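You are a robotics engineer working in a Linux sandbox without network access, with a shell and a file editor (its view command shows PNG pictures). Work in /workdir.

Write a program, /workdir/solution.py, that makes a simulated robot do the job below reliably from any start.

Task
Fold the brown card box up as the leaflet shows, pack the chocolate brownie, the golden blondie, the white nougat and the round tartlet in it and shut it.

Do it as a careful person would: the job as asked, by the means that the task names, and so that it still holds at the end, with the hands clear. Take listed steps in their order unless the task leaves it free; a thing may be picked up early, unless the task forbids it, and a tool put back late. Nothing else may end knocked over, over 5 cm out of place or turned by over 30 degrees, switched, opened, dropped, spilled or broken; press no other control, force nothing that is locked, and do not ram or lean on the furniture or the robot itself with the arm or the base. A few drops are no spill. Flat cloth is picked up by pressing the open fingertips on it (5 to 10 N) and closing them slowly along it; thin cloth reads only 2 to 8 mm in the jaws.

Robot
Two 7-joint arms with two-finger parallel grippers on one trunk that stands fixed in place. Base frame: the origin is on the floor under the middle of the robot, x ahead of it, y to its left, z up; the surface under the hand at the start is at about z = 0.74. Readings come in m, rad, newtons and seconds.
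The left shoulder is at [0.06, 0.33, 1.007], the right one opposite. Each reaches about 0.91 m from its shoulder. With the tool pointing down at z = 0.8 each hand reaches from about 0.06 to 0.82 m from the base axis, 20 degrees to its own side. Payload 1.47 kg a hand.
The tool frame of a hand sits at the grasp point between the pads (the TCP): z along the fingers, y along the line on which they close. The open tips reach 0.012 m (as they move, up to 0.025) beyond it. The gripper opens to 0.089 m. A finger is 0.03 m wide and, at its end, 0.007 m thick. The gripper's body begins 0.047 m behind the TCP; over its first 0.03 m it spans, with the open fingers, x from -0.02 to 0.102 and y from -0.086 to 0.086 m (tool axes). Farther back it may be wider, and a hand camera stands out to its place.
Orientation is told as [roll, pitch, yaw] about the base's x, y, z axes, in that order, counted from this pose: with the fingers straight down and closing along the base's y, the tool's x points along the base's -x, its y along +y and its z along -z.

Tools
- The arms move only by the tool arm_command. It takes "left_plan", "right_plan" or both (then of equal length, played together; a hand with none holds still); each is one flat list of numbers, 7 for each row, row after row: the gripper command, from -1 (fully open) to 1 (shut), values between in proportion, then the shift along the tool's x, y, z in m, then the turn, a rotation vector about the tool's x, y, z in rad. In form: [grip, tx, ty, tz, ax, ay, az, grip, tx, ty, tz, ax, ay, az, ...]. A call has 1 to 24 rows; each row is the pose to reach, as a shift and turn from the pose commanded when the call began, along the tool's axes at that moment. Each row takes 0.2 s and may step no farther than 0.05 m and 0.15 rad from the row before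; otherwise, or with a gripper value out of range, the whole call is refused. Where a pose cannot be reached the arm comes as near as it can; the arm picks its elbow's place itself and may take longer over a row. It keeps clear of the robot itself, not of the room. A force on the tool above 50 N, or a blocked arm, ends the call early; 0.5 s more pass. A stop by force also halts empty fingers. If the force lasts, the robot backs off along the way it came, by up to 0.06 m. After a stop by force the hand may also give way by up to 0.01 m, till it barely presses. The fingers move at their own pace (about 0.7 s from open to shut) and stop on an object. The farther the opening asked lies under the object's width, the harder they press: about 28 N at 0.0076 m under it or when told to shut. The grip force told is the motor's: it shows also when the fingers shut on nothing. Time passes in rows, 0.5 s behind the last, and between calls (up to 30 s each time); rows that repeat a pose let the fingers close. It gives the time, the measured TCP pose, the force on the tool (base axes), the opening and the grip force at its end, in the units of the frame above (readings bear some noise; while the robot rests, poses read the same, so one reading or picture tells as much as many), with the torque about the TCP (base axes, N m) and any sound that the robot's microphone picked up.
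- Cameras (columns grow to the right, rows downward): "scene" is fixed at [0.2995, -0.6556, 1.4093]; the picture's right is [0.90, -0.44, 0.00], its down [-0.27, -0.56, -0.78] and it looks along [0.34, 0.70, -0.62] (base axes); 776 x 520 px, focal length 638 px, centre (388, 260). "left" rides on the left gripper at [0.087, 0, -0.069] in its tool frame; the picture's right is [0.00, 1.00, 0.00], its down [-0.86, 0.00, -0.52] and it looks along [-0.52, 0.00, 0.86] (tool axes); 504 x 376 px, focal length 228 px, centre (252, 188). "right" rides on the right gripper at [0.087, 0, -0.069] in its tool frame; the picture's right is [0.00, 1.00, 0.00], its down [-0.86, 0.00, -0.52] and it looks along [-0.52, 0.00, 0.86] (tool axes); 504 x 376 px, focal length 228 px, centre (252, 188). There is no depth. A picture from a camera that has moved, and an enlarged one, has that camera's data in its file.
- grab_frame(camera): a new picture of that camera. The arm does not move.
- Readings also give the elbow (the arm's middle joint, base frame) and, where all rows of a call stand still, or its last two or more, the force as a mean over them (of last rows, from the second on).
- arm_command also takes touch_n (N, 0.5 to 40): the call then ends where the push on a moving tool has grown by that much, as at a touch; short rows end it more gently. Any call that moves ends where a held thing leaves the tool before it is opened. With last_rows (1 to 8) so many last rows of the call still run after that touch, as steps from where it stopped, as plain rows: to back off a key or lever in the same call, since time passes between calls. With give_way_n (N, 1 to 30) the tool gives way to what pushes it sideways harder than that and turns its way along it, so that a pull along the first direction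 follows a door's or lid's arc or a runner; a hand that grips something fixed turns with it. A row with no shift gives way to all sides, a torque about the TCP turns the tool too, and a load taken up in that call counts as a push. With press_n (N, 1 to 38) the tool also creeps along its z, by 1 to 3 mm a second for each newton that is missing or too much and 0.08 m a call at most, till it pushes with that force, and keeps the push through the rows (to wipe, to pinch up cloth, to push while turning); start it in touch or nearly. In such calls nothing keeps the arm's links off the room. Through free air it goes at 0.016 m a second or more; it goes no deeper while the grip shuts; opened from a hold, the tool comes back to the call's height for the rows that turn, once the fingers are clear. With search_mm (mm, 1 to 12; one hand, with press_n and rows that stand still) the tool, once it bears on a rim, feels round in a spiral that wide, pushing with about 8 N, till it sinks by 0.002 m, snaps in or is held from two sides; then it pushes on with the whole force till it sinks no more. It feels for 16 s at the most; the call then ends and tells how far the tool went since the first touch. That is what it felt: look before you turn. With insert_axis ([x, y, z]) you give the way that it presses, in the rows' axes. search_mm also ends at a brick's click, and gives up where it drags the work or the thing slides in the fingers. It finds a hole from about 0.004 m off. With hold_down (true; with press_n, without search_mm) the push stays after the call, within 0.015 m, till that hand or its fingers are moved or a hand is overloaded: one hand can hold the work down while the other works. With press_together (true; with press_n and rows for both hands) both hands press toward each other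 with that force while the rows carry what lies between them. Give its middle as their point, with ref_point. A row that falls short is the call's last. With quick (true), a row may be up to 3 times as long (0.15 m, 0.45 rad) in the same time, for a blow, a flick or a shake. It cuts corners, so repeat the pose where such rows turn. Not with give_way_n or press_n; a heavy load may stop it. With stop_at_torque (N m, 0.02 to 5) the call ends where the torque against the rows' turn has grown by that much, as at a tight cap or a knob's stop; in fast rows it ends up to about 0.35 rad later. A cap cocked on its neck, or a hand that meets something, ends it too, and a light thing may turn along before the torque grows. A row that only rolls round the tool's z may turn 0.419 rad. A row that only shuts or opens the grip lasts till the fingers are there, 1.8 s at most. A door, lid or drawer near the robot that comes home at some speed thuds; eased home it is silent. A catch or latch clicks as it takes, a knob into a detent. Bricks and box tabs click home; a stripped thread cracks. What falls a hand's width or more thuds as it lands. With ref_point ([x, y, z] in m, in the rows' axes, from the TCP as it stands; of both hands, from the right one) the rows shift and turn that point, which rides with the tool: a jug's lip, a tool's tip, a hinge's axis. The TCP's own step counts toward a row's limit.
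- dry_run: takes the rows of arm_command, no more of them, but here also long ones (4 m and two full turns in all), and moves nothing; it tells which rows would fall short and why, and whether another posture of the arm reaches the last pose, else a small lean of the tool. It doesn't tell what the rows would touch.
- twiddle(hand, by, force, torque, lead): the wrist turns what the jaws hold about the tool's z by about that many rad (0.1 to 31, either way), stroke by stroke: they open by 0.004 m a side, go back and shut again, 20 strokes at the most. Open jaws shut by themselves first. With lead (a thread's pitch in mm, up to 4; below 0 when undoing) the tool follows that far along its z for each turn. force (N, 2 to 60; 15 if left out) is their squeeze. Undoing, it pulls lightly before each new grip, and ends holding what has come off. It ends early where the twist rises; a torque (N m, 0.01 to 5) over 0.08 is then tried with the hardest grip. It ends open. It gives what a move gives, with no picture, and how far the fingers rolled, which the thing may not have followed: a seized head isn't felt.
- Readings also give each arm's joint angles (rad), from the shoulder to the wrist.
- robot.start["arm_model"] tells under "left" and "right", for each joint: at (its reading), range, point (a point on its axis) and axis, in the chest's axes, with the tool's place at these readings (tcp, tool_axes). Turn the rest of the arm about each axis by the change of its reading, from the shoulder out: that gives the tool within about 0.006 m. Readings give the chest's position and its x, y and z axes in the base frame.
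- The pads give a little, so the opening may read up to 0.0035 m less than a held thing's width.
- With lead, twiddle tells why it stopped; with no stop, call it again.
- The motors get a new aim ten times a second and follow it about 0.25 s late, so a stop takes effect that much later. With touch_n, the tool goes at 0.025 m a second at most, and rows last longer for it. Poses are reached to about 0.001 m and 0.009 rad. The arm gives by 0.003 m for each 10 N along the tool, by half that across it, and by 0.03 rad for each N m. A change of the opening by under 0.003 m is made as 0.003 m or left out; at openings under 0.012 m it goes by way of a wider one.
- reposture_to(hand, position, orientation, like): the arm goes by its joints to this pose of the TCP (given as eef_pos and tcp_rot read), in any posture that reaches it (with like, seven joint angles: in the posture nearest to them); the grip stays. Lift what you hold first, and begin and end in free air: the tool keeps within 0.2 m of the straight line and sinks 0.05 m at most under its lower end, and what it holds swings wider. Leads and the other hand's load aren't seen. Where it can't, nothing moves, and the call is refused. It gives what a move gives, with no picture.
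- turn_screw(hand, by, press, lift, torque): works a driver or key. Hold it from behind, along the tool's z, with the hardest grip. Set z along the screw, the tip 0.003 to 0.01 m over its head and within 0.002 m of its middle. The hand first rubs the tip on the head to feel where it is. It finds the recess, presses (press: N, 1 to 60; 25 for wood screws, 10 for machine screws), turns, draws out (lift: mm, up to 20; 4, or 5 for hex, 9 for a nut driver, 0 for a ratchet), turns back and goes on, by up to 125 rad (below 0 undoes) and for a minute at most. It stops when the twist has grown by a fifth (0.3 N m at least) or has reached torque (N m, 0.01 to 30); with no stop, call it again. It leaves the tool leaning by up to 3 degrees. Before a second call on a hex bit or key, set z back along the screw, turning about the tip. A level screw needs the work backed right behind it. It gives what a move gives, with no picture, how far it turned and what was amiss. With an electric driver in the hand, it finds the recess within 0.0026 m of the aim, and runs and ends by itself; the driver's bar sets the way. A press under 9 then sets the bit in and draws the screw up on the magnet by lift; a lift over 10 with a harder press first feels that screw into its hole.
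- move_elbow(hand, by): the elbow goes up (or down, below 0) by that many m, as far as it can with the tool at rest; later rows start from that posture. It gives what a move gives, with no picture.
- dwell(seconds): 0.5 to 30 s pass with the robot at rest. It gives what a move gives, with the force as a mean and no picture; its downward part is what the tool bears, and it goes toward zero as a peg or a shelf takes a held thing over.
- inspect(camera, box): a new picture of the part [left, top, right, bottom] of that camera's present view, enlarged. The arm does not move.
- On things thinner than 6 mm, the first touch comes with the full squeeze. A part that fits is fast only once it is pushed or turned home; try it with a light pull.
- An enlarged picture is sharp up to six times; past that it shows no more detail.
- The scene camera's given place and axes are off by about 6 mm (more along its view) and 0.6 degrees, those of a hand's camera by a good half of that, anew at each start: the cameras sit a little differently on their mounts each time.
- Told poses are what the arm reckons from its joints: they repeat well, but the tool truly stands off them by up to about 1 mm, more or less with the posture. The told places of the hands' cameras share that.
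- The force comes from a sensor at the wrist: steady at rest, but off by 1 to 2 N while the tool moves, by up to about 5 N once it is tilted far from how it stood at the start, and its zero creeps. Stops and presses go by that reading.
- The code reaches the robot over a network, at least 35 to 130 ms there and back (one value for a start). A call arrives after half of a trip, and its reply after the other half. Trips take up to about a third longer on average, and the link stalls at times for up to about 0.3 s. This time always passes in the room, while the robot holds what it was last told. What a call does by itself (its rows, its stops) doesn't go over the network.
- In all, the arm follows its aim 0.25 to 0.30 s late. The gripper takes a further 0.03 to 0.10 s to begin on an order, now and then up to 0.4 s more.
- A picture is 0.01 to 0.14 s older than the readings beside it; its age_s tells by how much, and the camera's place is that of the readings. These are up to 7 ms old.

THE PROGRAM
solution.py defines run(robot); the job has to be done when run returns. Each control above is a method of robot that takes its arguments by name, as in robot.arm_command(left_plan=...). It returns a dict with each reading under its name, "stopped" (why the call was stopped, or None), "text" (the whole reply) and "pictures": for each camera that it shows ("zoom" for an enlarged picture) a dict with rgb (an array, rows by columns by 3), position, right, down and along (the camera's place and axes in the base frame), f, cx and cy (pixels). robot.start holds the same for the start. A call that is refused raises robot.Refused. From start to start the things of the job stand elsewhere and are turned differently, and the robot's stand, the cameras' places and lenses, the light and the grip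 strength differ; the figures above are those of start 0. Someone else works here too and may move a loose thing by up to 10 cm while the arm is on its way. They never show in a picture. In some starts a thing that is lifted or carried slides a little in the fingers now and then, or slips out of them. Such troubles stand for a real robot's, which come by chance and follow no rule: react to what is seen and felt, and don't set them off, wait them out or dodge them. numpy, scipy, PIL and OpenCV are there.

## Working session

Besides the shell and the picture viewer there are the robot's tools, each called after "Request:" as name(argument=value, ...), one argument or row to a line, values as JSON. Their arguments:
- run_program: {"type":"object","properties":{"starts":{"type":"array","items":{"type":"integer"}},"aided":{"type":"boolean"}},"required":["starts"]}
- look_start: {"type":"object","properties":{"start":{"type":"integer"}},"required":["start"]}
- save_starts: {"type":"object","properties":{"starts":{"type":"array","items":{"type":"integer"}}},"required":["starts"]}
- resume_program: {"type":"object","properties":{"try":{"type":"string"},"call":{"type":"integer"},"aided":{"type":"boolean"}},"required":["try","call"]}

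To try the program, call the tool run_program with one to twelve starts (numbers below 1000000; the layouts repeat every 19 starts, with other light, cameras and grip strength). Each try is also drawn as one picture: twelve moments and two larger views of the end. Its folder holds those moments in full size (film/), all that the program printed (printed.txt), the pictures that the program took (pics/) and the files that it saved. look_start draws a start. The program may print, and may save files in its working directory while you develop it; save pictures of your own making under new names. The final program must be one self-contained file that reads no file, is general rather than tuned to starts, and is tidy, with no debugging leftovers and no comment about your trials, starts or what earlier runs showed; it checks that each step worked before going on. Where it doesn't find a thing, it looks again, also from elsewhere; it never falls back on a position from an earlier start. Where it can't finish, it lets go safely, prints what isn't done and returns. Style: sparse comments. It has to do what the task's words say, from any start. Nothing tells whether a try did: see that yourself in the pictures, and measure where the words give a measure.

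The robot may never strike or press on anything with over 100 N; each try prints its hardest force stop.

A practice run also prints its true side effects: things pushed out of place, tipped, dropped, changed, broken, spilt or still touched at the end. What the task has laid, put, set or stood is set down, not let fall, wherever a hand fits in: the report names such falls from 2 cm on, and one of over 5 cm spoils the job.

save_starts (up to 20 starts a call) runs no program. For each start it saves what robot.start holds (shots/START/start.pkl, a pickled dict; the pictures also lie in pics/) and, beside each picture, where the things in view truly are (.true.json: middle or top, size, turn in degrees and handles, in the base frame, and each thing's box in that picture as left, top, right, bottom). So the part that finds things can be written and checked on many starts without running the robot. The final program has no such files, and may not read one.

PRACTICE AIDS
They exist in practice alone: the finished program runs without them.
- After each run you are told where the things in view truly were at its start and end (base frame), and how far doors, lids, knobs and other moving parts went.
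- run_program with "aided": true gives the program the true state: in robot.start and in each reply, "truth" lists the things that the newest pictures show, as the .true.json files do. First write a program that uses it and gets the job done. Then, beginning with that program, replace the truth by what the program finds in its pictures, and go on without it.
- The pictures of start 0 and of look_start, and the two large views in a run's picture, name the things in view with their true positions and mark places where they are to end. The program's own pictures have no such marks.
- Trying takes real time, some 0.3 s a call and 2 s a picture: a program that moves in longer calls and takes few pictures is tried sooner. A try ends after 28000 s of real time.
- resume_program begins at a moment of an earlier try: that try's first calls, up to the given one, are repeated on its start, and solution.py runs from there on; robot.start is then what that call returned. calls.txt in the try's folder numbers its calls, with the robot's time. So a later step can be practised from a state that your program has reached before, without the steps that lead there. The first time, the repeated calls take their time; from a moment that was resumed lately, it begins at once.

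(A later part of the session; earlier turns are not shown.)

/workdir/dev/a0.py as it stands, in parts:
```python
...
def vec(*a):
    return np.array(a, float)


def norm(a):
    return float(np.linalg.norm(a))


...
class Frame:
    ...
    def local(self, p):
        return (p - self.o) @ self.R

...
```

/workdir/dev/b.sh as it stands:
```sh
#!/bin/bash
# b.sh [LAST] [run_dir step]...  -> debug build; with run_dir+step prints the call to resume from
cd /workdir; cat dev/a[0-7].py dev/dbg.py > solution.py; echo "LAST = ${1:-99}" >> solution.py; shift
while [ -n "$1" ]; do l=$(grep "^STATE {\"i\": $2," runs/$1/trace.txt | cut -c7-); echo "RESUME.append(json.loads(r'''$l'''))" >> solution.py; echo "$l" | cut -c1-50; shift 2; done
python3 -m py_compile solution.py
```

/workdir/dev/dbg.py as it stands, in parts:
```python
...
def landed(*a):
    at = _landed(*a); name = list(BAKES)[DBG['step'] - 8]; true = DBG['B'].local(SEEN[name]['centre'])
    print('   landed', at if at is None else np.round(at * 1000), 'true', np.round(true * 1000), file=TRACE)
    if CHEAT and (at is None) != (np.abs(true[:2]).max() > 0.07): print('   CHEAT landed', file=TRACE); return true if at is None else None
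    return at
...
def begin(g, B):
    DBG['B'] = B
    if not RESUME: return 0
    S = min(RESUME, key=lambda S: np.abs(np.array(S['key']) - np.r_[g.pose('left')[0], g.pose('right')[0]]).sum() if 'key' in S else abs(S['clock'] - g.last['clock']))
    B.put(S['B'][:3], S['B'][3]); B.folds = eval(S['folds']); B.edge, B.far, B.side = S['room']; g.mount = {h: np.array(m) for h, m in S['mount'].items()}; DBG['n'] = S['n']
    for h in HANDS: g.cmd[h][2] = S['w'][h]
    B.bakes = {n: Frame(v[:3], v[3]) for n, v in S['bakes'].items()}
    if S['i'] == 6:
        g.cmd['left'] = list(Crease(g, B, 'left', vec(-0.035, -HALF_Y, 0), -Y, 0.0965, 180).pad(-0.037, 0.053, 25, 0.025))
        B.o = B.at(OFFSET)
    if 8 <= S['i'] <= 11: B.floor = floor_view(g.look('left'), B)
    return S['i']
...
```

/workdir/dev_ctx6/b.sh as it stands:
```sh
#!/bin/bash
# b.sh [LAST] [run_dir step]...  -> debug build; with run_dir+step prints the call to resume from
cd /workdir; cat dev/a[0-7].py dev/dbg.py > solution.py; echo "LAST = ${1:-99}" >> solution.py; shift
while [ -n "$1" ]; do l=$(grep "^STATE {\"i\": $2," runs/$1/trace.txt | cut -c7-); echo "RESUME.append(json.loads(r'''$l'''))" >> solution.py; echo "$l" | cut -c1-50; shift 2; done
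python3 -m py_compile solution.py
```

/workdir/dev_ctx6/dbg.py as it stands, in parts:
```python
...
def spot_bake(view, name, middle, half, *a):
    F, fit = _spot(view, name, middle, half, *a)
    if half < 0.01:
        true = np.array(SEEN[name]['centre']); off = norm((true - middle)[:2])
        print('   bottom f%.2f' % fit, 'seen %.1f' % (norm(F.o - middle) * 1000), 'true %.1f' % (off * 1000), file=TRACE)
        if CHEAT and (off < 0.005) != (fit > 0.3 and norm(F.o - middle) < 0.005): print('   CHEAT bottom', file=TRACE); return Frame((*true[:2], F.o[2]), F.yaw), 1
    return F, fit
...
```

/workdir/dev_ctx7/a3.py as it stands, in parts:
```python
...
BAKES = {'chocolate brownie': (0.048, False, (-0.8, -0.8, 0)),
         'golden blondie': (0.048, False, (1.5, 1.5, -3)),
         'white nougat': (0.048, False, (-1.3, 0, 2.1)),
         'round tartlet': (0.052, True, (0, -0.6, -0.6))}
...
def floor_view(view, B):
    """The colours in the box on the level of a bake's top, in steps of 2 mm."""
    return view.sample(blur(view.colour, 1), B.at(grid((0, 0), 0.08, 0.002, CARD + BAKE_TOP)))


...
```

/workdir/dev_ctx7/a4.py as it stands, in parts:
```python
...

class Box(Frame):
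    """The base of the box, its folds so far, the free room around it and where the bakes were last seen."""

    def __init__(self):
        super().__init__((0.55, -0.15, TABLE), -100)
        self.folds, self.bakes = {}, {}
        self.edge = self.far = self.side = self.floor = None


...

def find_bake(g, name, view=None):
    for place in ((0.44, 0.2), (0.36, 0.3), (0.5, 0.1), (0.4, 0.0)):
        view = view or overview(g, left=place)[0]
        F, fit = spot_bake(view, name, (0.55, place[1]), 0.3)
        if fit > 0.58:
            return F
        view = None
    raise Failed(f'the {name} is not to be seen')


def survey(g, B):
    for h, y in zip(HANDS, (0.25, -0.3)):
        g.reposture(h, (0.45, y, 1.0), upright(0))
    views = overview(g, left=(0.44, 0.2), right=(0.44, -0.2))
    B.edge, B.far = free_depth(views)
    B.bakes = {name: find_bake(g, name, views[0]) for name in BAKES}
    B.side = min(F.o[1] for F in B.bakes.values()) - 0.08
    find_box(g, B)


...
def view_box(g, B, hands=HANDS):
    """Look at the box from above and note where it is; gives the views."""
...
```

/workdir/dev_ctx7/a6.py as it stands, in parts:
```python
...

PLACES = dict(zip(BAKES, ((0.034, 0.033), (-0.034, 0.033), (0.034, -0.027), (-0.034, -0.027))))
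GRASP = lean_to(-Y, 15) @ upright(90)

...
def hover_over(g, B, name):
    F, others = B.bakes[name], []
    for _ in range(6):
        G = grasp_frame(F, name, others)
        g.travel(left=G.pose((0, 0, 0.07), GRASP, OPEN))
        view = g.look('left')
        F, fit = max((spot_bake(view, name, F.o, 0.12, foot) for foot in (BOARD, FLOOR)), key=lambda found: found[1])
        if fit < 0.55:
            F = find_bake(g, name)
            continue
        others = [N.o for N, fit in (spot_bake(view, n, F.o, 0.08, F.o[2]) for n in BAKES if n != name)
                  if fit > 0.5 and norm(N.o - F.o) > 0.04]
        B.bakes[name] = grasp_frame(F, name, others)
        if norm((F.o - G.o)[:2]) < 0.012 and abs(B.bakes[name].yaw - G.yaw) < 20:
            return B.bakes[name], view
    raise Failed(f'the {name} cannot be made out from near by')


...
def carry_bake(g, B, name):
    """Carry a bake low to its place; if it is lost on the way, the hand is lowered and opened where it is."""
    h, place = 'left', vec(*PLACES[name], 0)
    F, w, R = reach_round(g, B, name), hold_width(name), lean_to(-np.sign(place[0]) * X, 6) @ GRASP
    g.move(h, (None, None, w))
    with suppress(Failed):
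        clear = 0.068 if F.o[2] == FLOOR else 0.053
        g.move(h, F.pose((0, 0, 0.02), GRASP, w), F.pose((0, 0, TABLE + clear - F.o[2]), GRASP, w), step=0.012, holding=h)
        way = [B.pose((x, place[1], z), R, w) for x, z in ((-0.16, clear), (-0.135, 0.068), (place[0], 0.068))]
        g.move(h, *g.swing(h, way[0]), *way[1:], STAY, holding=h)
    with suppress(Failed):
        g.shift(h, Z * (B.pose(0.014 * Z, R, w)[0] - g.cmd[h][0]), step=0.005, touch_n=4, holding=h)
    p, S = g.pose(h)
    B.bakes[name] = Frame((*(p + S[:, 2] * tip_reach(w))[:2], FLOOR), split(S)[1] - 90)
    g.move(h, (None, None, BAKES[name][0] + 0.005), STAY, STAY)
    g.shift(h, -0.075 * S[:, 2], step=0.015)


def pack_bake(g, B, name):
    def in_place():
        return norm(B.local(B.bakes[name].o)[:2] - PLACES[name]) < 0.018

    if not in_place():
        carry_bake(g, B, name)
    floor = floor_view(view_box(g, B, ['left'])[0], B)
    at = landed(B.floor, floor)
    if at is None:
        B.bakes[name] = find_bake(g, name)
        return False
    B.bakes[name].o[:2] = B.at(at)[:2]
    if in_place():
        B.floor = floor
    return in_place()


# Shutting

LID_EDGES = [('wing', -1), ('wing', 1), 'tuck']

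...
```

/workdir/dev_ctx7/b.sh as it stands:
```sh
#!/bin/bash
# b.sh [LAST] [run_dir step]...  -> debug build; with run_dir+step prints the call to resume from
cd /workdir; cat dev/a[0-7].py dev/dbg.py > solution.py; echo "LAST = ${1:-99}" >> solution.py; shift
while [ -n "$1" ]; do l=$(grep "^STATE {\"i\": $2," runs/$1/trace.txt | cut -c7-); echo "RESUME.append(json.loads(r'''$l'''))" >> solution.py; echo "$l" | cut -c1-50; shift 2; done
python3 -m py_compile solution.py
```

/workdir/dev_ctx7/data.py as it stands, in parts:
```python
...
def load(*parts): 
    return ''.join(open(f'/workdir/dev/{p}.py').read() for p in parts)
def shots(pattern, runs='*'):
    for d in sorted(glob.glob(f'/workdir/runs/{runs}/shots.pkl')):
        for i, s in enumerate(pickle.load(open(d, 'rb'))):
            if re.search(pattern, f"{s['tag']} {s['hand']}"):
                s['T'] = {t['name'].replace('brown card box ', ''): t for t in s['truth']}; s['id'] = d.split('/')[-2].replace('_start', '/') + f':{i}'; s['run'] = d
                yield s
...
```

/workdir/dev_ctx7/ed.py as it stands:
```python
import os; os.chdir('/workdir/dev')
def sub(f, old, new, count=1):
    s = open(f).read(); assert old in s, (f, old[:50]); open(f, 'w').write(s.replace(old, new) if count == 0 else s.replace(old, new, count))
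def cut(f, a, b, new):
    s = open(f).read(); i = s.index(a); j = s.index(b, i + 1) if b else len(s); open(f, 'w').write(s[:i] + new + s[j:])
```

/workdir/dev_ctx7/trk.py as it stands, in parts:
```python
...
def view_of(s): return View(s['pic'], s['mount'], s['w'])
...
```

View /workdir/view/o.png

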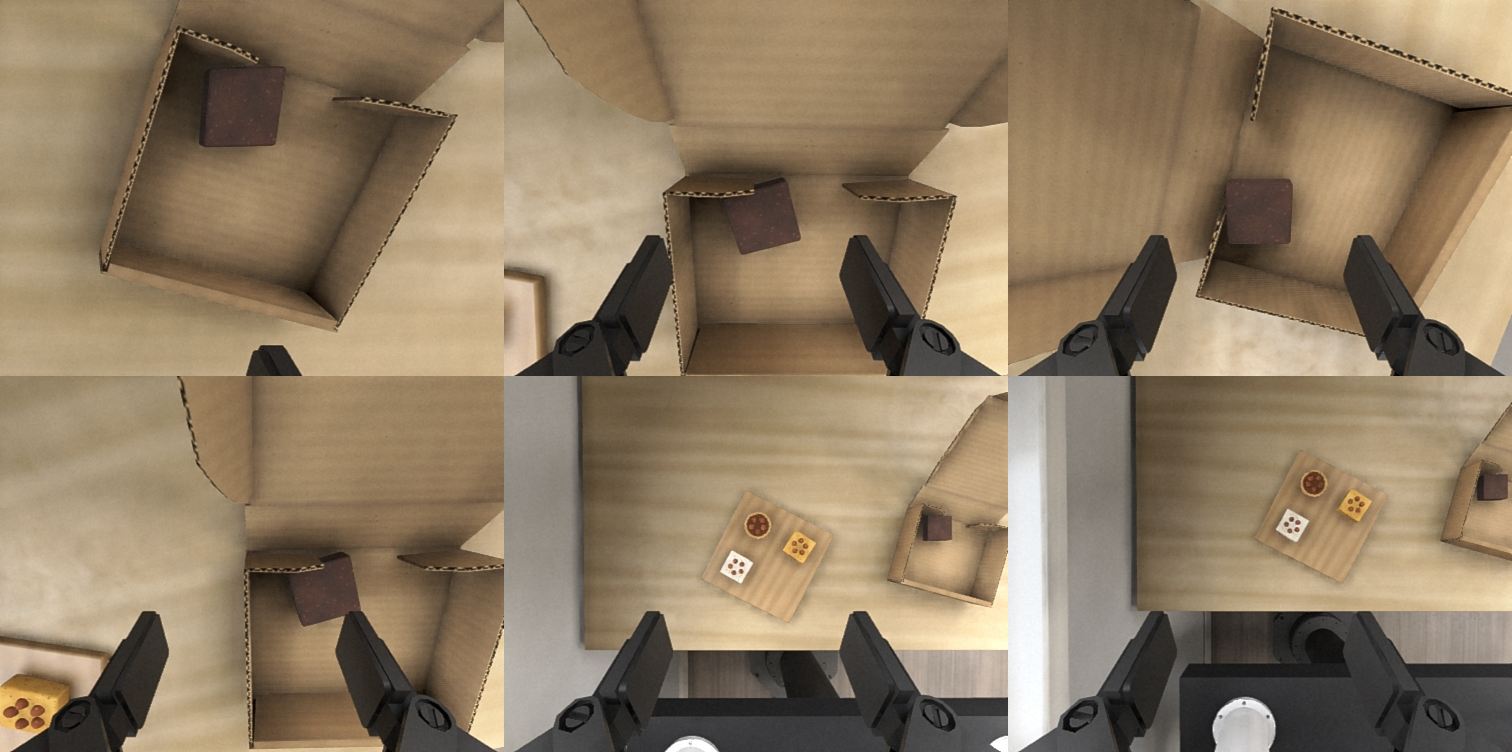

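```bash
cd /workdir; awk '/^== 8/{p=1} /^== 9/{p=0} /^== 11/{p=1} /^== 12/{p=0} p' runs/062_start36/trace.txt | grep -v -e STATE -e JOINTS -e view_box -e overview -e back_off| sed 's/<[a-z_]*:[0-9]*//' | cut -c1-130; cat runs/062_start36/printed.txt | tail -5
```

```text
== 8 packing the chocolate brownie call 309 t=550 bw=39 fw=89 iw=98 lbe=96 lfe=90 llw=54 ls=89 lf=70 rbe=95 rfe=90 rlw=54 rs=89 wt
310 hover_over:1145 
312 reach_round:1171 
313 reach_round:1172 
314 reach_round:1173  !! stopped in row 8 (left hand): the force on the tool changed by as much as was asked; the c
315 reach_round:1175 
   bottom True true 1.3
317 carry_bake:1187  |l[0,0,3] w41.7 g4.9
318 carry_bake:1190 brownie[0.737,0.138,0.76]128/0 !! stopped in row 4 (left hand): the held thing left the tool; the commanded po
319 holds:142 
320 holds:142 
321 holds:142 
322 holds:142 
323 carry_bake:1197 
324 carry_bake:1198 
   landed None true [-361.  154.   20.]
FAIL check
335 hover_over:1145 
337 reach_round:1171 
338 reach_round:1172 
339 reach_round:1173  !! stopped in row 6 (left hand): the force on the tool changed by as much as was asked; the c
340 reach_round:1175 
   bottom True true 0.7
342 carry_bake:1187  |l[0,-1,3] w41.7 g4.9
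343 carry_bake:1190 brownie[0.736,0.138,0.796]128/0 |l[0,0,0] w41.7 g3.8
344 carry_bake:1192 brownie[0.517,-0.212,0.811]165/6 |l[0,0,0] w41.7 g4.6
345 carry_bake:1194 brownie[0.517,-0.212,0.757]165/6 |l[0,0,0] w41.7 g4.1
346 carry_bake:1197 brownie[0.517,-0.213,0.753]165/0
347 carry_bake:1198 
   landed [34. 34.  0.] true [35. 32. 13.]
== 11 packing the round tartlet call 388 t=666 bw=39 fw=89 iw=98 lbe=96 lfe=90 llw=54 ls=89 lf=70 rbe=95 rfe=90 rlw=54 rs=89 wt=82
389 hover_over:1145 
391 reach_round:1171 
392 reach_round:1172 
393 reach_round:1173  !! stopped in row 7 (left hand): the force on the tool changed by as much as was asked; the c
394 reach_round:1175 
   bottom True true 1.5
396 carry_bake:1187  |l[0,0,0] w46.8 g1.8 !! stopped in row 1 (left hand): the held thing left the tool; the commanded pose is now
397 carry_bake:1187  |l[0,-1,0] w48.4 g6.9
398 carry_bake:1190 tartlet[0.615,0.165,0.76]136/0 !! stopped in row 4 (left hand): the held thing left the tool; the commanded po
399 holds:142 
400 holds:142 
401 holds:142 
402 holds:142 
403 carry_bake:1197 
404 carry_bake:1198 
   landed None true [-355.   28.   20.]
FAIL check
415 hover_over:1145 
417 reach_round:1171 
418 reach_round:1172 
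419 reach_round:1173  !! stopped in row 8 (left hand): the force on the tool changed by as much as was asked; the c
420 reach_round:1175 
   bottom True true 0.3
422 carry_bake:1187  |l[0,0,1] w46.8 g3.1
423 carry_bake:1190 tartlet[0.615,0.164,0.797]136/0 |l[0,0,0] w46.5 g2.2
424 carry_bake:1192 tartlet[0.479,-0.133,0.811]135/6 |l[0,0,0] w46.5 g2.1
425 carry_bake:1194 tartlet[0.479,-0.132,0.757]136/6 |l[0,0,0] w46.5 g2.0
426 carry_bake:1197 tartlet[0.479,-0.132,0.753]135/0
427 carry_bake:1198 
   landed [-36. -24.   0.] true [-34. -25.  13.]
t=818 bw=90 fw=89 iw=98 lbe=97 lfe=90 llw=88 ls=90 lid=92 lf=88 rbe=96 rfe=90 rlw=88 rs=90 wt=82 [34, 36, 13] [-34, 36, 13] [35, -21, 13] [-33, -26, 13]
```

```bash
cd /workdir; python3 - <<'E'
import sys; sys.path.insert(0,'/workdir/dev')
from ed import *
sub('a4.py',"def find_bake(g, name, view=None):","def find_bake(g, B, name, view=None):")
sub('a4.py',"spot_bake(view, name, (0.55, place[1]), 0.3)","spot_bake(view, name, (B.edge + 0.31, place[1]), 0.29)")
sub('a4.py',"find_bake(g, name, views[0])","find_bake(g, B, name, views[0])")
sub('a6.py',"find_bake(g, name)","find_bake(g, B, name)",0)
sub('a6.py',"PLACES = dict(zip(BAKES, ((0.034, 0.033), (-0.034, 0.033), (0.034, -0.027), (-0.034, -0.027))))\n","")
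sub('a4.py',"\n\nclass Box(Frame):","PLACES = (0.034, 0.033), (-0.034, 0.033), (0.034, -0.027), (-0.034, -0.027)\n\n\nclass Box(Frame):")
sub('a4.py','''its folds so far, the free room around it and where the bakes were last seen."""''','''its folds and free places, the room around it and where the bakes were last seen."""''')
sub('a4.py',"self.folds, self.bakes = {}, {}","self.folds, self.bakes, self.free = {}, {}, list(PLACES)")
sub('a6.py',"vec(*PLACES[name], 0)","B.free[0]")
sub('a6.py','"""Carry a bake low to its place;','"""Carry a bake low to a free place;')
cut('a6.py',"def pack_bake","\n\n# Shutting",'''def pack_bake(g, B, name):
    def place():
        return next((p for p in B.free if norm(B.local(B.bakes[name].o)[:2] - p) < 0.018), None)

    if not place():
        carry_bake(g, B, name)
    floor = floor_view(view_box(g, B, ['left'])[0], B)
    at = landed(B.floor, floor)
    if at is None:
        B.bakes[name] = find_bake(g, B, name)
        return False
    B.bakes[name].o[:2] = B.at(at)[:2]
    if not place():
        return False
    B.free.remove(place())
    B.floor = floor
    return True
''')
sub('dbg.py',"    if 8 <= S['i'] <= 11:","    B.free = list(PLACES[max(0, S['i'] - 8):])\n    if 8 <= S['i'] <= 11:")
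E
sed -n 1,30p dev/data.py; ls runs | wc -l; ls runs | cut -c1-3 | sort -u | tr '\n' ' '; du -sh runs; df -h /workdir | tail -1
```

```text
import pickle, glob, json, time, sys, os, re
import numpy as np
np.set_printoptions(precision=2, suppress=True, linewidth=200)
def load(*parts): 
    return ''.join(open(f'/workdir/dev/{p}.py').read() for p in parts)
def shots(pattern, runs='*'):
    for d in sorted(glob.glob(f'/workdir/runs/{runs}/shots.pkl')):
        for i, s in enumerate(pickle.load(open(d, 'rb'))):
            if re.search(pattern, f"{s['tag']} {s['hand']}"):
                s['T'] = {t['name'].replace('brown card box ', ''): t for t in s['truth']}; s['id'] = d.split('/')[-2].replace('_start', '/') + f':{i}'; s['run'] = d
                yield s
def starts(h):
    for s in range(19):
        r = pickle.load(open(f'/workdir/shots/{s}/start.pkl', 'rb'))
        yield dict(id=f's{s}', pic=r['pictures'][h], T={t['name']: t for t in json.load(open(f'/workdir/shots/{s}/pics/000_{h}.true.json'))['things']})
N = ['chocolate brownie', 'golden blondie', 'white nougat', 'round tartlet']
120
002 003 004 005 006 007 008 009 010 011 012 013 014 015 016 017 018 019 020 021 022 023 024 025 026 027 028 029 030 031 032 033 034 035 036 037 038 039 040 041 042 043 044 045 046 047 048 049 050 051 052 053 054 055 056 057 059 060 061 062 063 064 065 066 067 068 069 070 3.3G	runs
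/dev/vda        252G  4.9G   77G   6% /
```

```bash
cd /workdir/dev; ls ../runs | grep -E '^0(5|6)' | tr '\n' ' '; cat > x2.py <<'E'
from trk import *
for s in shots('^0 .*survey.* left','06[02]*'):
    st=[json.loads(l[6:]) for l in open(s['run'].replace('shots.pkl','trace.txt')) if l.startswith('STATE')][1]
    edge=st['room'][0]; v=view_of(s); out=[]
    for n in N:
        F,f=spot_bake(v,n,(edge+0.31,0.2),0.29); t=s['T'].get(n)
        out.append('%.2f/%d/%.2f'%(f, norm(F.o[:2]-t['centre'][:2])*1000, t['centre'][0]-edge) if t else '-')
    print(s['id'],'%.2f'%edge,*out)
E
python3 x2.py
```

```text
050_start0 050_start12 050_start4 050_start8 051_start4 052_start1 052_start10 052_start12 052_start16 052_start2 052_start4 052_start6 052_start9 053_start6 054_start9 055_start10 055_start11 055_start13 055_start14 055_start15 055_start17 055_start18 055_start2 055_start3 055_start5 055_start6 055_start7 056_start14 056_start15 056_start18 056_start7 057_start15 059_start14 060_start14 060_start19 060_start20 060_start21 060_start23 060_start25 060_start27 060_start28 060_start31 060_start34 060_start35 060_start37 061_start28 062_start20 062_start22 062_start24 062_start26 062_start28 062_start29 062_start32 062_start36 063_start26 064_start24 065_start26 066_start26 067_start26 068_start26 069_start26 060/14:0 0.29 0.85/4/0.27 0.77/5/0.30 0.90/4/0.19 0.83/2/0.22
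060/19:0 0.35 0.90/1/0.32 0.78/1/0.24 0.90/3/0.27 0.91/3/0.19
060/20:0 0.20 0.91/3/0.23 0.77/4/0.31 0.94/3/0.27 0.94/3/0.35
060/21:0 0.40 0.90/3/0.15 0.81/6/0.24 0.95/3/0.15 0.95/3/0.23
060/23:0 0.30 0.92/1/0.10 0.71/5/0.17 0.91/3/0.16 0.90/3/0.23
060/25:0 0.40 0.94/3/0.34 0.80/2/0.27 0.92/3/0.28 0.91/2/0.21
060/27:0 0.30 0.93/5/0.26 0.81/6/0.31 0.97/5/0.18 0.90/6/0.24
060/28:0 0.25 0.91/0/0.20 0.83/2/0.13 0.97/1/0.26 0.98/2/0.20
060/28:3 0.25 0.91/0/0.20 0.82/2/0.13 0.98/1/0.26 0.98/3/0.20
060/31:0 0.35 0.95/3/0.20 0.89/3/0.29 0.96/4/0.23 0.95/2/0.32
060/34:0 0.30 0.96/7/0.28 0.85/5/0.32 0.97/7/0.20 0.98/7/0.24
060/35:0 0.25 0.95/6/0.28 0.78/4/0.29 0.96/7/0.19 0.96/5/0.20
060/37:0 0.29 0.85/5/0.11 0.73/7/0.19 0.91/4/0.12 0.88/6/0.21
062/20:0 0.30 0.91/3/0.13 0.78/4/0.21 0.94/2/0.17 0.94/3/0.25
062/22:0 0.29 0.91/1/0.11 0.80/4/0.14 0.93/0/0.19 0.95/1/0.22
062/24:0 0.40 0.92/5/0.21 0.84/5/0.29 0.96/4/0.16 0.97/6/0.24
062/26:0 0.30 0.92/3/0.30 0.74/4/0.24 0.96/3/0.23 0.93/2/0.17
062/28:0 0.25 0.92/0/0.20 0.83/3/0.13 0.98/1/0.26 0.98/3/0.20
062/29:0 0.45 0.93/0/0.23 0.88/1/0.14 0.89/2/0.21 0.99/0/0.12
062/32:0 0.26 0.86/3/0.20 0.76/3/0.17 0.95/2/0.28 0.96/2/0.25
062/36:0 0.40 0.97/1/0.34 0.81/2/0.29 0.95/1/0.27 0.98/0/0.22
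```

```bash
cd /workdir; dev/b.sh 99; python3 dev/smoke.py | tail -1 | cut -c1-200
```

```text
0 True; 1 False; 2 False; 3 False; 4 False; 5 True; 6 True; 7 True; 8 False; 9 False; 10 False; 11 False; 12 False; 13 True; t=0 bw=89 fw=90 iw=104 lbe=94 lfe=90 llw=87 ls=89 lid=85 lf=93 rbe=95 rfe=9
```

Request:
run_program(
  starts=[39,40,41,42,43,44,45,46,48,49,51,55],
  aided=true,
)

```text
start 39: the program ran to its end; ended at 802 s after 479 calls; force stops 0; side effects: none; picture: runs/071_start39/film.png
truly, at the start (base frame, m): brown card box middle [0.587, -0.208, 0.741], turned 154.0 degrees; chocolate brownie middle [0.429, 0.156, 0.76], turned -23.0 degrees; brown card box inside top [0.586, -0.209, 0.743], turned 154.0 degrees; golden blondie middle [0.509, 0.116, 0.76], turned -33.0 degrees; white nougat middle [0.47, 0.237, 0.76], turned -30.0 degrees; round tartlet middle [0.55, 0.196, 0.76], turned -27.0 degrees; brown card box right side middle [0.489, -0.16, 0.741], turned to 0.0 degrees (shut 90.0, open 0.0); brown card box right front ear middle [0.534, -0.068, 0.741], turned to -0.0 degrees (shut 90.0, open 0.0); brown card box right back ear middle [0.446, -0.248, 0.741], turned to 0.0 degrees (shut 90.0, open 0.0); square board middle [0.49, 0.176, 0.745], turned -27.0 degrees; brown card box front wall middle [0.631, -0.119, 0.741], turned to -0.0 degrees (shut 90.0, open 0.0); brown card box back wall middle [0.543, -0.297, 0.741], turned to -0.0 degrees (shut 90.0, open 0.0); brown card box wall top middle [0.642, -0.096, 0.741], turned to -0.0 degrees (shut 90.0, open 0.0); brown card box right lid wing middle [0.412, -0.34, 0.741], turned to 0.0 degrees (shut 90.0, open 0.0); brown card box inner wall middle [0.654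, -0.073, 0.741], turned to 0.0 degrees (shut 90.0, open 0.0); brown card box lid middle [0.502, -0.381, 0.741], turned to 0.0 degrees (shut 90.0, open 0.0)
truly, at the end (base frame, m): brown card box inside top [0.4, -0.164, 0.743], turned -104.0 degrees; square board middle [0.49, 0.176, 0.745], turned -27.0 degrees; brown card box right side middle [0.377, -0.248, 0.764], turned to 89.7 degrees (shut 90.0, open 0.0); brown card box right lid wing middle [0.381, -0.245, 0.766], turned to 87.6 degrees (shut 90.0, open 0.0); brown card box right back ear middle [0.452, -0.241, 0.764], turned to 95.4 degrees (shut 90.0, open 0.0); brown card box right front ear middle [0.313, -0.203, 0.764], turned to 89.6 degrees (shut 90.0, open 0.0); brown card box lid middle [0.403, -0.165, 0.783], turned to 92.2 degrees (shut 90.0, open 0.0); brown card box left side middle [0.419, -0.08, 0.764], turned to 89.7 degrees (shut 90.0, open 0.0); brown card box back wall middle [0.473, -0.183, 0.764], turned to 90.4 degrees (shut 90.0, open 0.0); brown card box left lid wing middle [0.421, -0.084, 0.766], turned to 87.6 degrees (shut 90.0, open 0.0); brown card box wall top middle [0.327, -0.146, 0.787], turned to 85.6 degrees (shut 90.0, open 0.0); brown card box inner wall middle [0.331, -0.147, 0.765], turned to 93.5 degrees (shut 90.0, open 0.0); brown card box lid flap middle [0.334, -0.148, 0.762], turned to 88.0 degrees (shut 90.0, open 0.0); brown card box front wall middle [0.324, -0.145, 0.764], turned to 89.4 degrees (shut 90.0, open 0.0)
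truly, parts that move: brown card box right side turns from 90 (shut) to 0 (open) degrees: 0 at the start, 0 to 143 on the way, 89.7 at the end; brown card box right front ear turns from 90 (shut) to 0 (open) degrees: -0 at the start, -19.3 to 148.5 on the way, 89.6 at the end; brown card box right back ear turns from 90 (shut) to 0 (open) degrees: 0 at the start, -19.3 to 161.6 on the way, 95.4 at the end; brown card box front wall turns from 90 (shut) to 0 (open) degrees: -0 at the start, -0.1 to 91.8 on the way, 89.4 at the end; brown card box back wall turns from 90 (shut) to 0 (open) degrees: -0 at the start, -1 to 90.7 on the way, 90.4 at the end; brown card box wall top turns from 90 (shut) to 0 (open) degrees: -0 at the start, -0 to 89.9 on the way, 85.6 at the end; brown card box right lid wing turns from 90 (shut) to 0 (open) degrees: 0 at the start, 0 to 96 on the way, 87.6 at the end; brown card box inner wall turns from 90 (shut) to 0 (open) degrees: 0 at the start, 0 to 123.4 on the way, 93.5 at the end
t=802 bw=90 fw=89 iw=94 lbe=96 lfe=90 llw=88 ls=90 lid=92 lf=88 rbe=95 rfe=90 rlw=88 rs=90 wt=86 [35, 36, 13] [-34, 37, 13] [36, -22, 13] [-33, -28, 13]

start 40: the program ran to its end; ended at 736 s after 406 calls; force stops 0; side effects: none; picture: runs/071_start40/film.png
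truly, at the start (base frame, m): brown card box middle [0.539, -0.055, 0.741], turned -87.0 degrees; chocolate brownie middle [0.549, 0.183, 0.76], turned 7.0 degrees; brown card box inside top [0.541, -0.055, 0.743], turned -87.0 degrees; golden blondie middle [0.639, 0.188, 0.76], turned -3.0 degrees; white nougat middle [0.544, 0.273, 0.76], turned 0.0 degrees; round tartlet middle [0.634, 0.278, 0.76], turned 3.0 degrees; square board middle [0.591, 0.231, 0.745], turned 3.0 degrees; brown card box inner wall middle [0.389, -0.064, 0.741], turned to -0.0 degrees (shut 90.0, open 0.0); brown card box wall top middle [0.414, -0.063, 0.741], turned to -0.0 degrees (shut 90.0, open 0.0); brown card box front wall middle [0.44, -0.061, 0.741], turned to -0.0 degrees (shut 90.0, open 0.0); brown card box left front ear middle [0.431, 0.047, 0.741], turned to -0.0 degrees (shut 90.0, open 0.0); brown card box right front ear middle [0.444, -0.17, 0.741], turned to -0.0 degrees (shut 90.0, open 0.0); brown card box left side middle [0.533, 0.054, 0.741], turned to 0.0 degrees (shut 90.0, open 0.0); brown card box right side middle [0.546, -0.164, 0.741], turned to 0.0 degrees (shut 90.0, open 0.0); brown card box left back ear middle [0.631, 0.059, 0.741], turned to 0.0 degrees (shut 90.0, open 0.0); brown card box back wall middle [0.638, -0.049, 0.741], turned to -0.0 degrees (shut 90.0, open 0.0)
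truly, at the end (base frame, m): brown card box inside top [0.473, -0.164, 0.743], turned -106.0 degrees; square board middle [0.591, 0.231, 0.745], turned 3.0 degrees; brown card box right side middle [0.448, -0.247, 0.764], turned to 89.7 degrees (shut 90.0, open 0.0); brown card box right lid wing middle [0.451, -0.244, 0.766], turned to 87.6 degrees (shut 90.0, open 0.0); brown card box right back ear middle [0.523, -0.242, 0.764], turned to 95.2 degrees (shut 90.0, open 0.0); brown card box right front ear middle [0.385, -0.2, 0.764], turned to 89.6 degrees (shut 90.0, open 0.0); brown card box left side middle [0.494, -0.08, 0.764], turned to 89.7 degrees (shut 90.0, open 0.0); brown card box lid middle [0.476, -0.165, 0.783], turned to 92.3 degrees (shut 90.0, open 0.0); brown card box left lid wing middle [0.496, -0.085, 0.766], turned to 87.6 degrees (shut 90.0, open 0.0); brown card box wall top middle [0.4, -0.144, 0.787], turned to 83.6 degrees (shut 90.0, open 0.0); brown card box back wall middle [0.545, -0.184, 0.764], turned to 90.3 degrees (shut 90.0, open 0.0); brown card box inner wall middle [0.404, -0.145, 0.765], turned to 95.4 degrees (shut 90.0, open 0.0); brown card box lid flap middle [0.407, -0.146, 0.762], turned to 88.0 degrees (shut 90.0, open 0.0); brown card box front wall middle [0.397, -0.143, 0.764], turned to 89.4 degrees (shut 90.0, open 0.0)
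truly, parts that move: brown card box inner wall turns from 90 (shut) to 0 (open) degrees: -0 at the start, -0 to 122.6 on the way, 95.4 at the end; brown card box wall top turns from 90 (shut) to 0 (open) degrees: -0 at the start, -0 to 89.4 on the way, 83.6 at the end; brown card box front wall turns from 90 (shut) to 0 (open) degrees: -0 at the start, -0.1 to 92.1 on the way, 89.4 at the end; brown card box left front ear turns from 90 (shut) to 0 (open) degrees: -0 at the start, -10.3 to 148.4 on the way, 89.6 at the end; brown card box right front ear turns from 90 (shut) to 0 (open) degrees: -0 at the start, -15.8 to 148.8 on the way, 89.6 at the end; brown card box left side turns from 90 (shut) to 0 (open) degrees: 0 at the start, 0 to 139.4 on the way, 89.7 at the end; brown card box right side turns from 90 (shut) to 0 (open) degrees: 0 at the start, 0 to 141.7 on the way, 89.7 at the end; brown card box left back ear turns from 90 (shut) to 0 (open) degrees: 0 at the start, -10.3 to 161.6 on the way, 95.2 at the end
t=736 bw=90 fw=89 iw=95 lbe=95 lfe=90 llw=88 ls=90 lid=92 lf=88 rbe=95 rfe=90 rlw=88 rs=90 wt=84 [33, 36, 13] [-33, 34, 13] [35, -21, 13] [-33, -28, 13]

start 41: the program ran to its end; ended at 742 s after 435 calls; force stops 0; side effects: none; picture: runs/071_start41/film.png
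truly, at the start (base frame, m): brown card box middle [0.493, -0.055, 0.741], turned -148.0 degrees; chocolate brownie middle [0.401, 0.326, 0.76], turned -67.0 degrees; brown card box inside top [0.494, -0.056, 0.743], turned -148.0 degrees; golden blondie middle [0.43, 0.241, 0.76], turned -77.0 degrees; white nougat middle [0.486, 0.356, 0.76], turned -74.0 degrees; round tartlet middle [0.515, 0.27, 0.76], turned -71.0 degrees; brown card box front wall middle [0.44, 0.029, 0.741], turned to -0.0 degrees (shut 90.0, open 0.0); brown card box wall top middle [0.426, 0.051, 0.741], turned to -0.0 degrees (shut 90.0, open 0.0); brown card box inner wall middle [0.413, 0.073, 0.741], turned to 0.0 degrees (shut 90.0, open 0.0); brown card box left front ear middle [0.531, 0.089, 0.741], turned to -0.0 degrees (shut 90.0, open 0.0); brown card box right front ear middle [0.347, -0.027, 0.741], turned to -0.0 degrees (shut 90.0, open 0.0); brown card box left side middle [0.585, 0.003, 0.741], turned to 0.0 degrees (shut 90.0, open 0.0); brown card box right side middle [0.4, -0.113, 0.741], turned to 0.0 degrees (shut 90.0, open 0.0); brown card box back wall middle [0.546, -0.139, 0.741], turned to -0.0 degrees (shut 90.0, open 0.0); brown card box left back ear middle [0.638, -0.081, 0.741], turned to 0.0 degrees (shut 90.0, open 0.0); brown card box right back ear middle [0.453, -0.196, 0.741], turned to 0.0 degrees (shut 90.0, open 0.0)
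truly, at the end (base frame, m): brown card box inside top [0.381, -0.161, 0.743], turned -104.0 degrees; square board middle [0.458, 0.298, 0.745], turned -71.0 degrees; brown card box right back ear middle [0.434, -0.238, 0.764], turned to 91.6 degrees (shut 90.0, open 0.0); brown card box right lid wing middle [0.362, -0.242, 0.766], turned to 87.6 degrees (shut 90.0, open 0.0); brown card box right side middle [0.358, -0.244, 0.764], turned to 89.6 degrees (shut 90.0, open 0.0); brown card box left side middle [0.401, -0.077, 0.764], turned to 89.6 degrees (shut 90.0, open 0.0); brown card box left lid wing middle [0.403, -0.081, 0.766], turned to 87.6 degrees (shut 90.0, open 0.0); brown card box back wall middle [0.454, -0.18, 0.764], turned to 88.7 degrees (shut 90.0, open 0.0); brown card box lid middle [0.385, -0.162, 0.783], turned to 93.9 degrees (shut 90.0, open 0.0); brown card box right front ear middle [0.294, -0.199, 0.764], turned to 89.6 degrees (shut 90.0, open 0.0); brown card box wall top middle [0.308, -0.142, 0.787], turned to 78.1 degrees (shut 90.0, open 0.0); brown card box inner wall middle [0.312, -0.143, 0.766], turned to 100.8 degrees (shut 90.0, open 0.0); brown card box lid flap middle [0.315, -0.144, 0.762], turned to 86.1 degrees (shut 90.0, open 0.0); brown card box front wall middle [0.305, -0.141, 0.764], turned to 89.5 degrees (shut 90.0, open 0.0)
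truly, parts that move: brown card box front wall turns from 90 (shut) to 0 (open) degrees: -0 at the start, -0.1 to 91.8 on the way, 89.5 at the end; brown card box wall top turns from 90 (shut) to 0 (open) degrees: -0 at the start, -0 to 81.4 on the way, 78.1 at the end; brown card box inner wall turns from 90 (shut) to 0 (open) degrees: 0 at the start, 0 to 125.5 on the way, 100.8 at the end; brown card box left front ear turns from 90 (shut) to 0 (open) degrees: -0 at the start, -9.8 to 148.8 on the way, 89.6 at the end; brown card box right front ear turns from 90 (shut) to 0 (open) degrees: -0 at the start, -16.4 to 147.6 on the way, 89.6 at the end; brown card box left side turns from 90 (shut) to 0 (open) degrees: 0 at the start, 0 to 139.1 on the way, 89.6 at the end; brown card box right side turns from 90 (shut) to 0 (open) degrees: 0 at the start, 0 to 141.9 on the way, 89.6 at the end; brown card box back wall turns from 90 (shut) to 0 (open) degrees: -0 at the start, -2.1 to 90.7 on the way, 88.7 at the end
t=742 bw=89 fw=90 iw=101 lbe=92 lfe=90 llw=88 ls=90 lid=94 lf=86 rbe=92 rfe=90 rlw=88 rs=90 wt=78 [36, 48, 13] [-34, 53, 13] [34, -22, 13] [-35, -25, 13]

start 42: the program ran to its end; ended at 791 s after 465 calls; force stops 0; side effects: none; picture: runs/071_start42/film.png
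truly, at the start (base frame, m): brown card box middle [0.55, -0.148, 0.741], turned -176.0 degrees; chocolate brownie middle [0.401, 0.298, 0.76], turned -36.0 degrees; brown card box inside top [0.55, -0.15, 0.743], turned -176.0 degrees; golden blondie middle [0.47, 0.24, 0.76], turned -46.0 degrees; white nougat middle [0.459, 0.367, 0.76], turned -43.0 degrees; round tartlet middle [0.528, 0.309, 0.76], turned -40.0 degrees; brown card box right front ear middle [0.435, -0.054, 0.741], turned to -0.0 degrees (shut 90.0, open 0.0); brown card box right side middle [0.441, -0.155, 0.741], turned to 0.0 degrees (shut 90.0, open 0.0); brown card box front wall middle [0.544, -0.049, 0.741], turned to -0.0 degrees (shut 90.0, open 0.0); brown card box wall top middle [0.542, -0.023, 0.741], turned to -0.0 degrees (shut 90.0, open 0.0); brown card box inner wall middle [0.54, 0.002, 0.741], turned to 0.0 degrees (shut 90.0, open 0.0); brown card box right back ear middle [0.448, -0.254, 0.741], turned to 0.0 degrees (shut 90.0, open 0.0); brown card box back wall middle [0.556, -0.247, 0.741], turned to -0.0 degrees (shut 90.0, open 0.0); brown card box left front ear middle [0.652, -0.04, 0.741], turned to -0.0 degrees (shut 90.0, open 0.0); brown card box left side middle [0.659, -0.141, 0.741], turned to 0.0 degrees (shut 90.0, open 0.0); square board middle [0.465, 0.304, 0.745], turned -40.0 degrees
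truly, at the end (base frame, m): brown card box inside top [0.476, -0.163, 0.743], turned -105.0 degrees; square board middle [0.469, 0.307, 0.745], turned -39.0 degrees; brown card box right side middle [0.452, -0.246, 0.764], turned to 89.7 degrees (shut 90.0, open 0.0); brown card box right lid wing middle [0.455, -0.243, 0.766], turned to 87.6 degrees (shut 90.0, open 0.0); brown card box right back ear middle [0.526, -0.24, 0.764], turned to 96.6 degrees (shut 90.0, open 0.0); brown card box right front ear middle [0.388, -0.2, 0.764], turned to 89.6 degrees (shut 90.0, open 0.0); brown card box left side middle [0.497, -0.079, 0.764], turned to 89.7 degrees (shut 90.0, open 0.0); brown card box lid middle [0.479, -0.164, 0.783], turned to 92.6 degrees (shut 90.0, open 0.0); brown card box left lid wing middle [0.498, -0.084, 0.766], turned to 87.6 degrees (shut 90.0, open 0.0); brown card box wall top middle [0.403, -0.144, 0.787], turned to 85.0 degrees (shut 90.0, open 0.0); brown card box back wall middle [0.548, -0.183, 0.764], turned to 90.0 degrees (shut 90.0, open 0.0); brown card box inner wall middle [0.407, -0.145, 0.765], turned to 94.1 degrees (shut 90.0, open 0.0); brown card box lid flap middle [0.41, -0.145, 0.762], turned to 87.7 degrees (shut 90.0, open 0.0); brown card box front wall middle [0.4, -0.143, 0.764], turned to 89.4 degrees (shut 90.0, open 0.0); yellow prep bowl middle [0.646, -0.763, 0.764], turned 90.0 degrees
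truly, parts that move: brown card box right front ear turns from 90 (shut) to 0 (open) degrees: -0 at the start, -14 to 148.4 on the way, 89.6 at the end; brown card box right side turns from 90 (shut) to 0 (open) degrees: 0 at the start, 0 to 141.1 on the way, 89.7 at the end; brown card box front wall turns from 90 (shut) to 0 (open) degrees: -0 at the start, -0.1 to 91.2 on the way, 89.4 at the end; brown card box wall top turns from 90 (shut) to 0 (open) degrees: -0 at the start, -0 to 89.6 on the way, 85 at the end; brown card box inner wall turns from 90 (shut) to 0 (open) degrees: 0 at the start, 0 to 123.8 on the way, 94.1 at the end; brown card box right back ear turns from 90 (shut) to 0 (open) degrees: 0 at the start, -13.9 to 163.7 on the way, 96.6 at the end; brown card box back wall turns from 90 (shut) to 0 (open) degrees: -0 at the start, -2.1 to 90.7 on the way, 90 at the end; brown card box left front ear turns from 90 (shut) to 0 (open) degrees: -0 at the start, -6.3 to 148.5 on the way, 89.6 at the end
t=791 bw=90 fw=89 iw=94 lbe=95 lfe=90 llw=88 ls=90 lid=93 lf=88 rbe=97 rfe=90 rlw=88 rs=90 wt=85 [37, 41, 13] [-34, 39, 13] [35, -19, 13] [-34, -24, 13]

start 43: the program ran to its end; ended at 816 s after 461 calls; force stops 0; side effects: none; picture: runs/071_start43/film.png
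truly, at the start (base frame, m): brown card box middle [0.587, -0.106, 0.741], turned 179.0 degrees; chocolate brownie middle [0.61, 0.195, 0.76], turned 34.0 degrees; brown card box inside top [0.587, -0.107, 0.743], turned 179.0 degrees; golden blondie middle [0.688, 0.24, 0.76], turned 24.0 degrees; white nougat middle [0.565, 0.273, 0.76], turned 27.0 degrees; round tartlet middle [0.642, 0.318, 0.76], turned 30.0 degrees; brown card box right side middle [0.477, -0.104, 0.741], turned to 0.0 degrees (shut 90.0, open 0.0); brown card box right back ear middle [0.477, -0.203, 0.741], turned to 0.0 degrees (shut 90.0, open 0.0); brown card box right front ear middle [0.479, -0.003, 0.741], turned to -0.0 degrees (shut 90.0, open 0.0); brown card box back wall middle [0.585, -0.205, 0.741], turned to -0.0 degrees (shut 90.0, open 0.0); brown card box front wall middle [0.588, -0.006, 0.741], turned to -0.0 degrees (shut 90.0, open 0.0); brown card box wall top middle [0.588, 0.019, 0.741], turned to -0.0 degrees (shut 90.0, open 0.0); brown card box right lid wing middle [0.485, -0.301, 0.741], turned to 0.0 degrees (shut 90.0, open 0.0); brown card box inner wall middle [0.588, 0.045, 0.741], turned to 0.0 degrees (shut 90.0, open 0.0); brown card box lid middle [0.584, -0.299, 0.741], turned to 0.0 degrees (shut 90.0, open 0.0); brown card box left side middle [0.696, -0.107, 0.741], turned to 0.0 degrees (shut 90.0, open 0.0)
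truly, at the end (base frame, m): brown card box inside top [0.472, -0.166, 0.743], turned -105.0 degrees; brown card box right side middle [0.448, -0.249, 0.764], turned to 89.7 degrees (shut 90.0, open 0.0); brown card box right lid wing middle [0.451, -0.246, 0.766], turned to 87.6 degrees (shut 90.0, open 0.0); square board middle [0.626, 0.256, 0.745], turned 30.0 degrees; brown card box right back ear middle [0.523, -0.243, 0.764], turned to 95.6 degrees (shut 90.0, open 0.0); brown card box right front ear middle [0.384, -0.202, 0.764], turned to 89.6 degrees (shut 90.0, open 0.0); brown card box lid middle [0.475, -0.167, 0.783], turned to 92.5 degrees (shut 90.0, open 0.0); brown card box left side middle [0.493, -0.082, 0.764], turned to 89.7 degrees (shut 90.0, open 0.0); brown card box left lid wing middle [0.495, -0.086, 0.766], turned to 87.6 degrees (shut 90.0, open 0.0); brown card box wall top middle [0.399, -0.146, 0.787], turned to 84.9 degrees (shut 90.0, open 0.0); brown card box back wall middle [0.544, -0.185, 0.764], turned to 90.2 degrees (shut 90.0, open 0.0); brown card box inner wall middle [0.403, -0.147, 0.765], turned to 94.1 degrees (shut 90.0, open 0.0); brown card box lid flap middle [0.406, -0.148, 0.762], turned to 87.8 degrees (shut 90.0, open 0.0); brown card box front wall middle [0.396, -0.145, 0.764], turned to 89.4 degrees (shut 90.0, open 0.0)
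truly, parts that move: brown card box right side turns from 90 (shut) to 0 (open) degrees: 0 at the start, 0 to 140.2 on the way, 89.7 at the end; brown card box right back ear turns from 90 (shut) to 0 (open) degrees: 0 at the start, -12.1 to 162.1 on the way, 95.6 at the end; brown card box right front ear turns from 90 (shut) to 0 (open) degrees: -0 at the start, -12.2 to 146.8 on the way, 89.6 at the end; brown card box back wall turns from 90 (shut) to 0 (open) degrees: -0 at the start, -2.1 to 90.7 on the way, 90.2 at the end; brown card box front wall turns from 90 (shut) to 0 (open) degrees: -0 at the start, -0.1 to 92 on the way, 89.4 at the end; brown card box wall top turns from 90 (shut) to 0 (open) degrees: -0 at the start, -0 to 89.1 on the way, 84.9 at the end; brown card box right lid wing turns from 90 (shut) to 0 (open) degrees: 0 at the start, 0 to 96.1 on the way, 87.6 at the end; brown card box inner wall turns from 90 (shut) to 0 (open) degrees: 0 at the start, 0 to 124.7 on the way, 94.1 at the end
t=816 bw=90 fw=89 iw=94 lbe=95 lfe=90 llw=88 ls=90 lid=92 lf=88 rbe=96 rfe=90 rlw=88 rs=90 wt=85 [33, 35, 13] [-35, 38, 13] [35, -22, 13] [-34, -26, 13]

start 44: the program ran to its end; ended at 812 s after 479 calls; force stops 0; side effects: none; picture: runs/071_start44/film.png
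truly, at the start (base frame, m): brown card box middle [0.559, -0.205, 0.741], turned 149.0 degrees; chocolate brownie middle [0.739, 0.231, 0.76], turned 142.0 degrees; brown card box inside top [0.558, -0.206, 0.743], turned 149.0 degrees; golden blondie middle [0.672, 0.292, 0.76], turned 132.0 degrees; white nougat middle [0.678, 0.164, 0.76], turned 135.0 degrees; round tartlet middle [0.611, 0.225, 0.76], turned 138.0 degrees; brown card box right side middle [0.465, -0.149, 0.741], turned to 0.0 degrees (shut 90.0, open 0.0); brown card box right back ear middle [0.415, -0.234, 0.741], turned to 0.0 degrees (shut 90.0, open 0.0); brown card box right front ear middle [0.518, -0.062, 0.741], turned to -0.0 degrees (shut 90.0, open 0.0); brown card box front wall middle [0.61, -0.12, 0.741], turned to -0.0 degrees (shut 90.0, open 0.0); brown card box back wall middle [0.508, -0.29, 0.741], turned to -0.0 degrees (shut 90.0, open 0.0); brown card box wall top middle [0.623, -0.098, 0.741], turned to -0.0 degrees (shut 90.0, open 0.0); brown card box right lid wing middle [0.373, -0.322, 0.741], turned to 0.0 degrees (shut 90.0, open 0.0); brown card box inner wall middle [0.637, -0.076, 0.741], turned to 0.0 degrees (shut 90.0, open 0.0); brown card box lid middle [0.46, -0.371, 0.741], turned to -0.0 degrees (shut 90.0, open 0.0); brown card box left side middle [0.653, -0.261, 0.741], turned to 0.0 degrees (shut 90.0, open 0.0)
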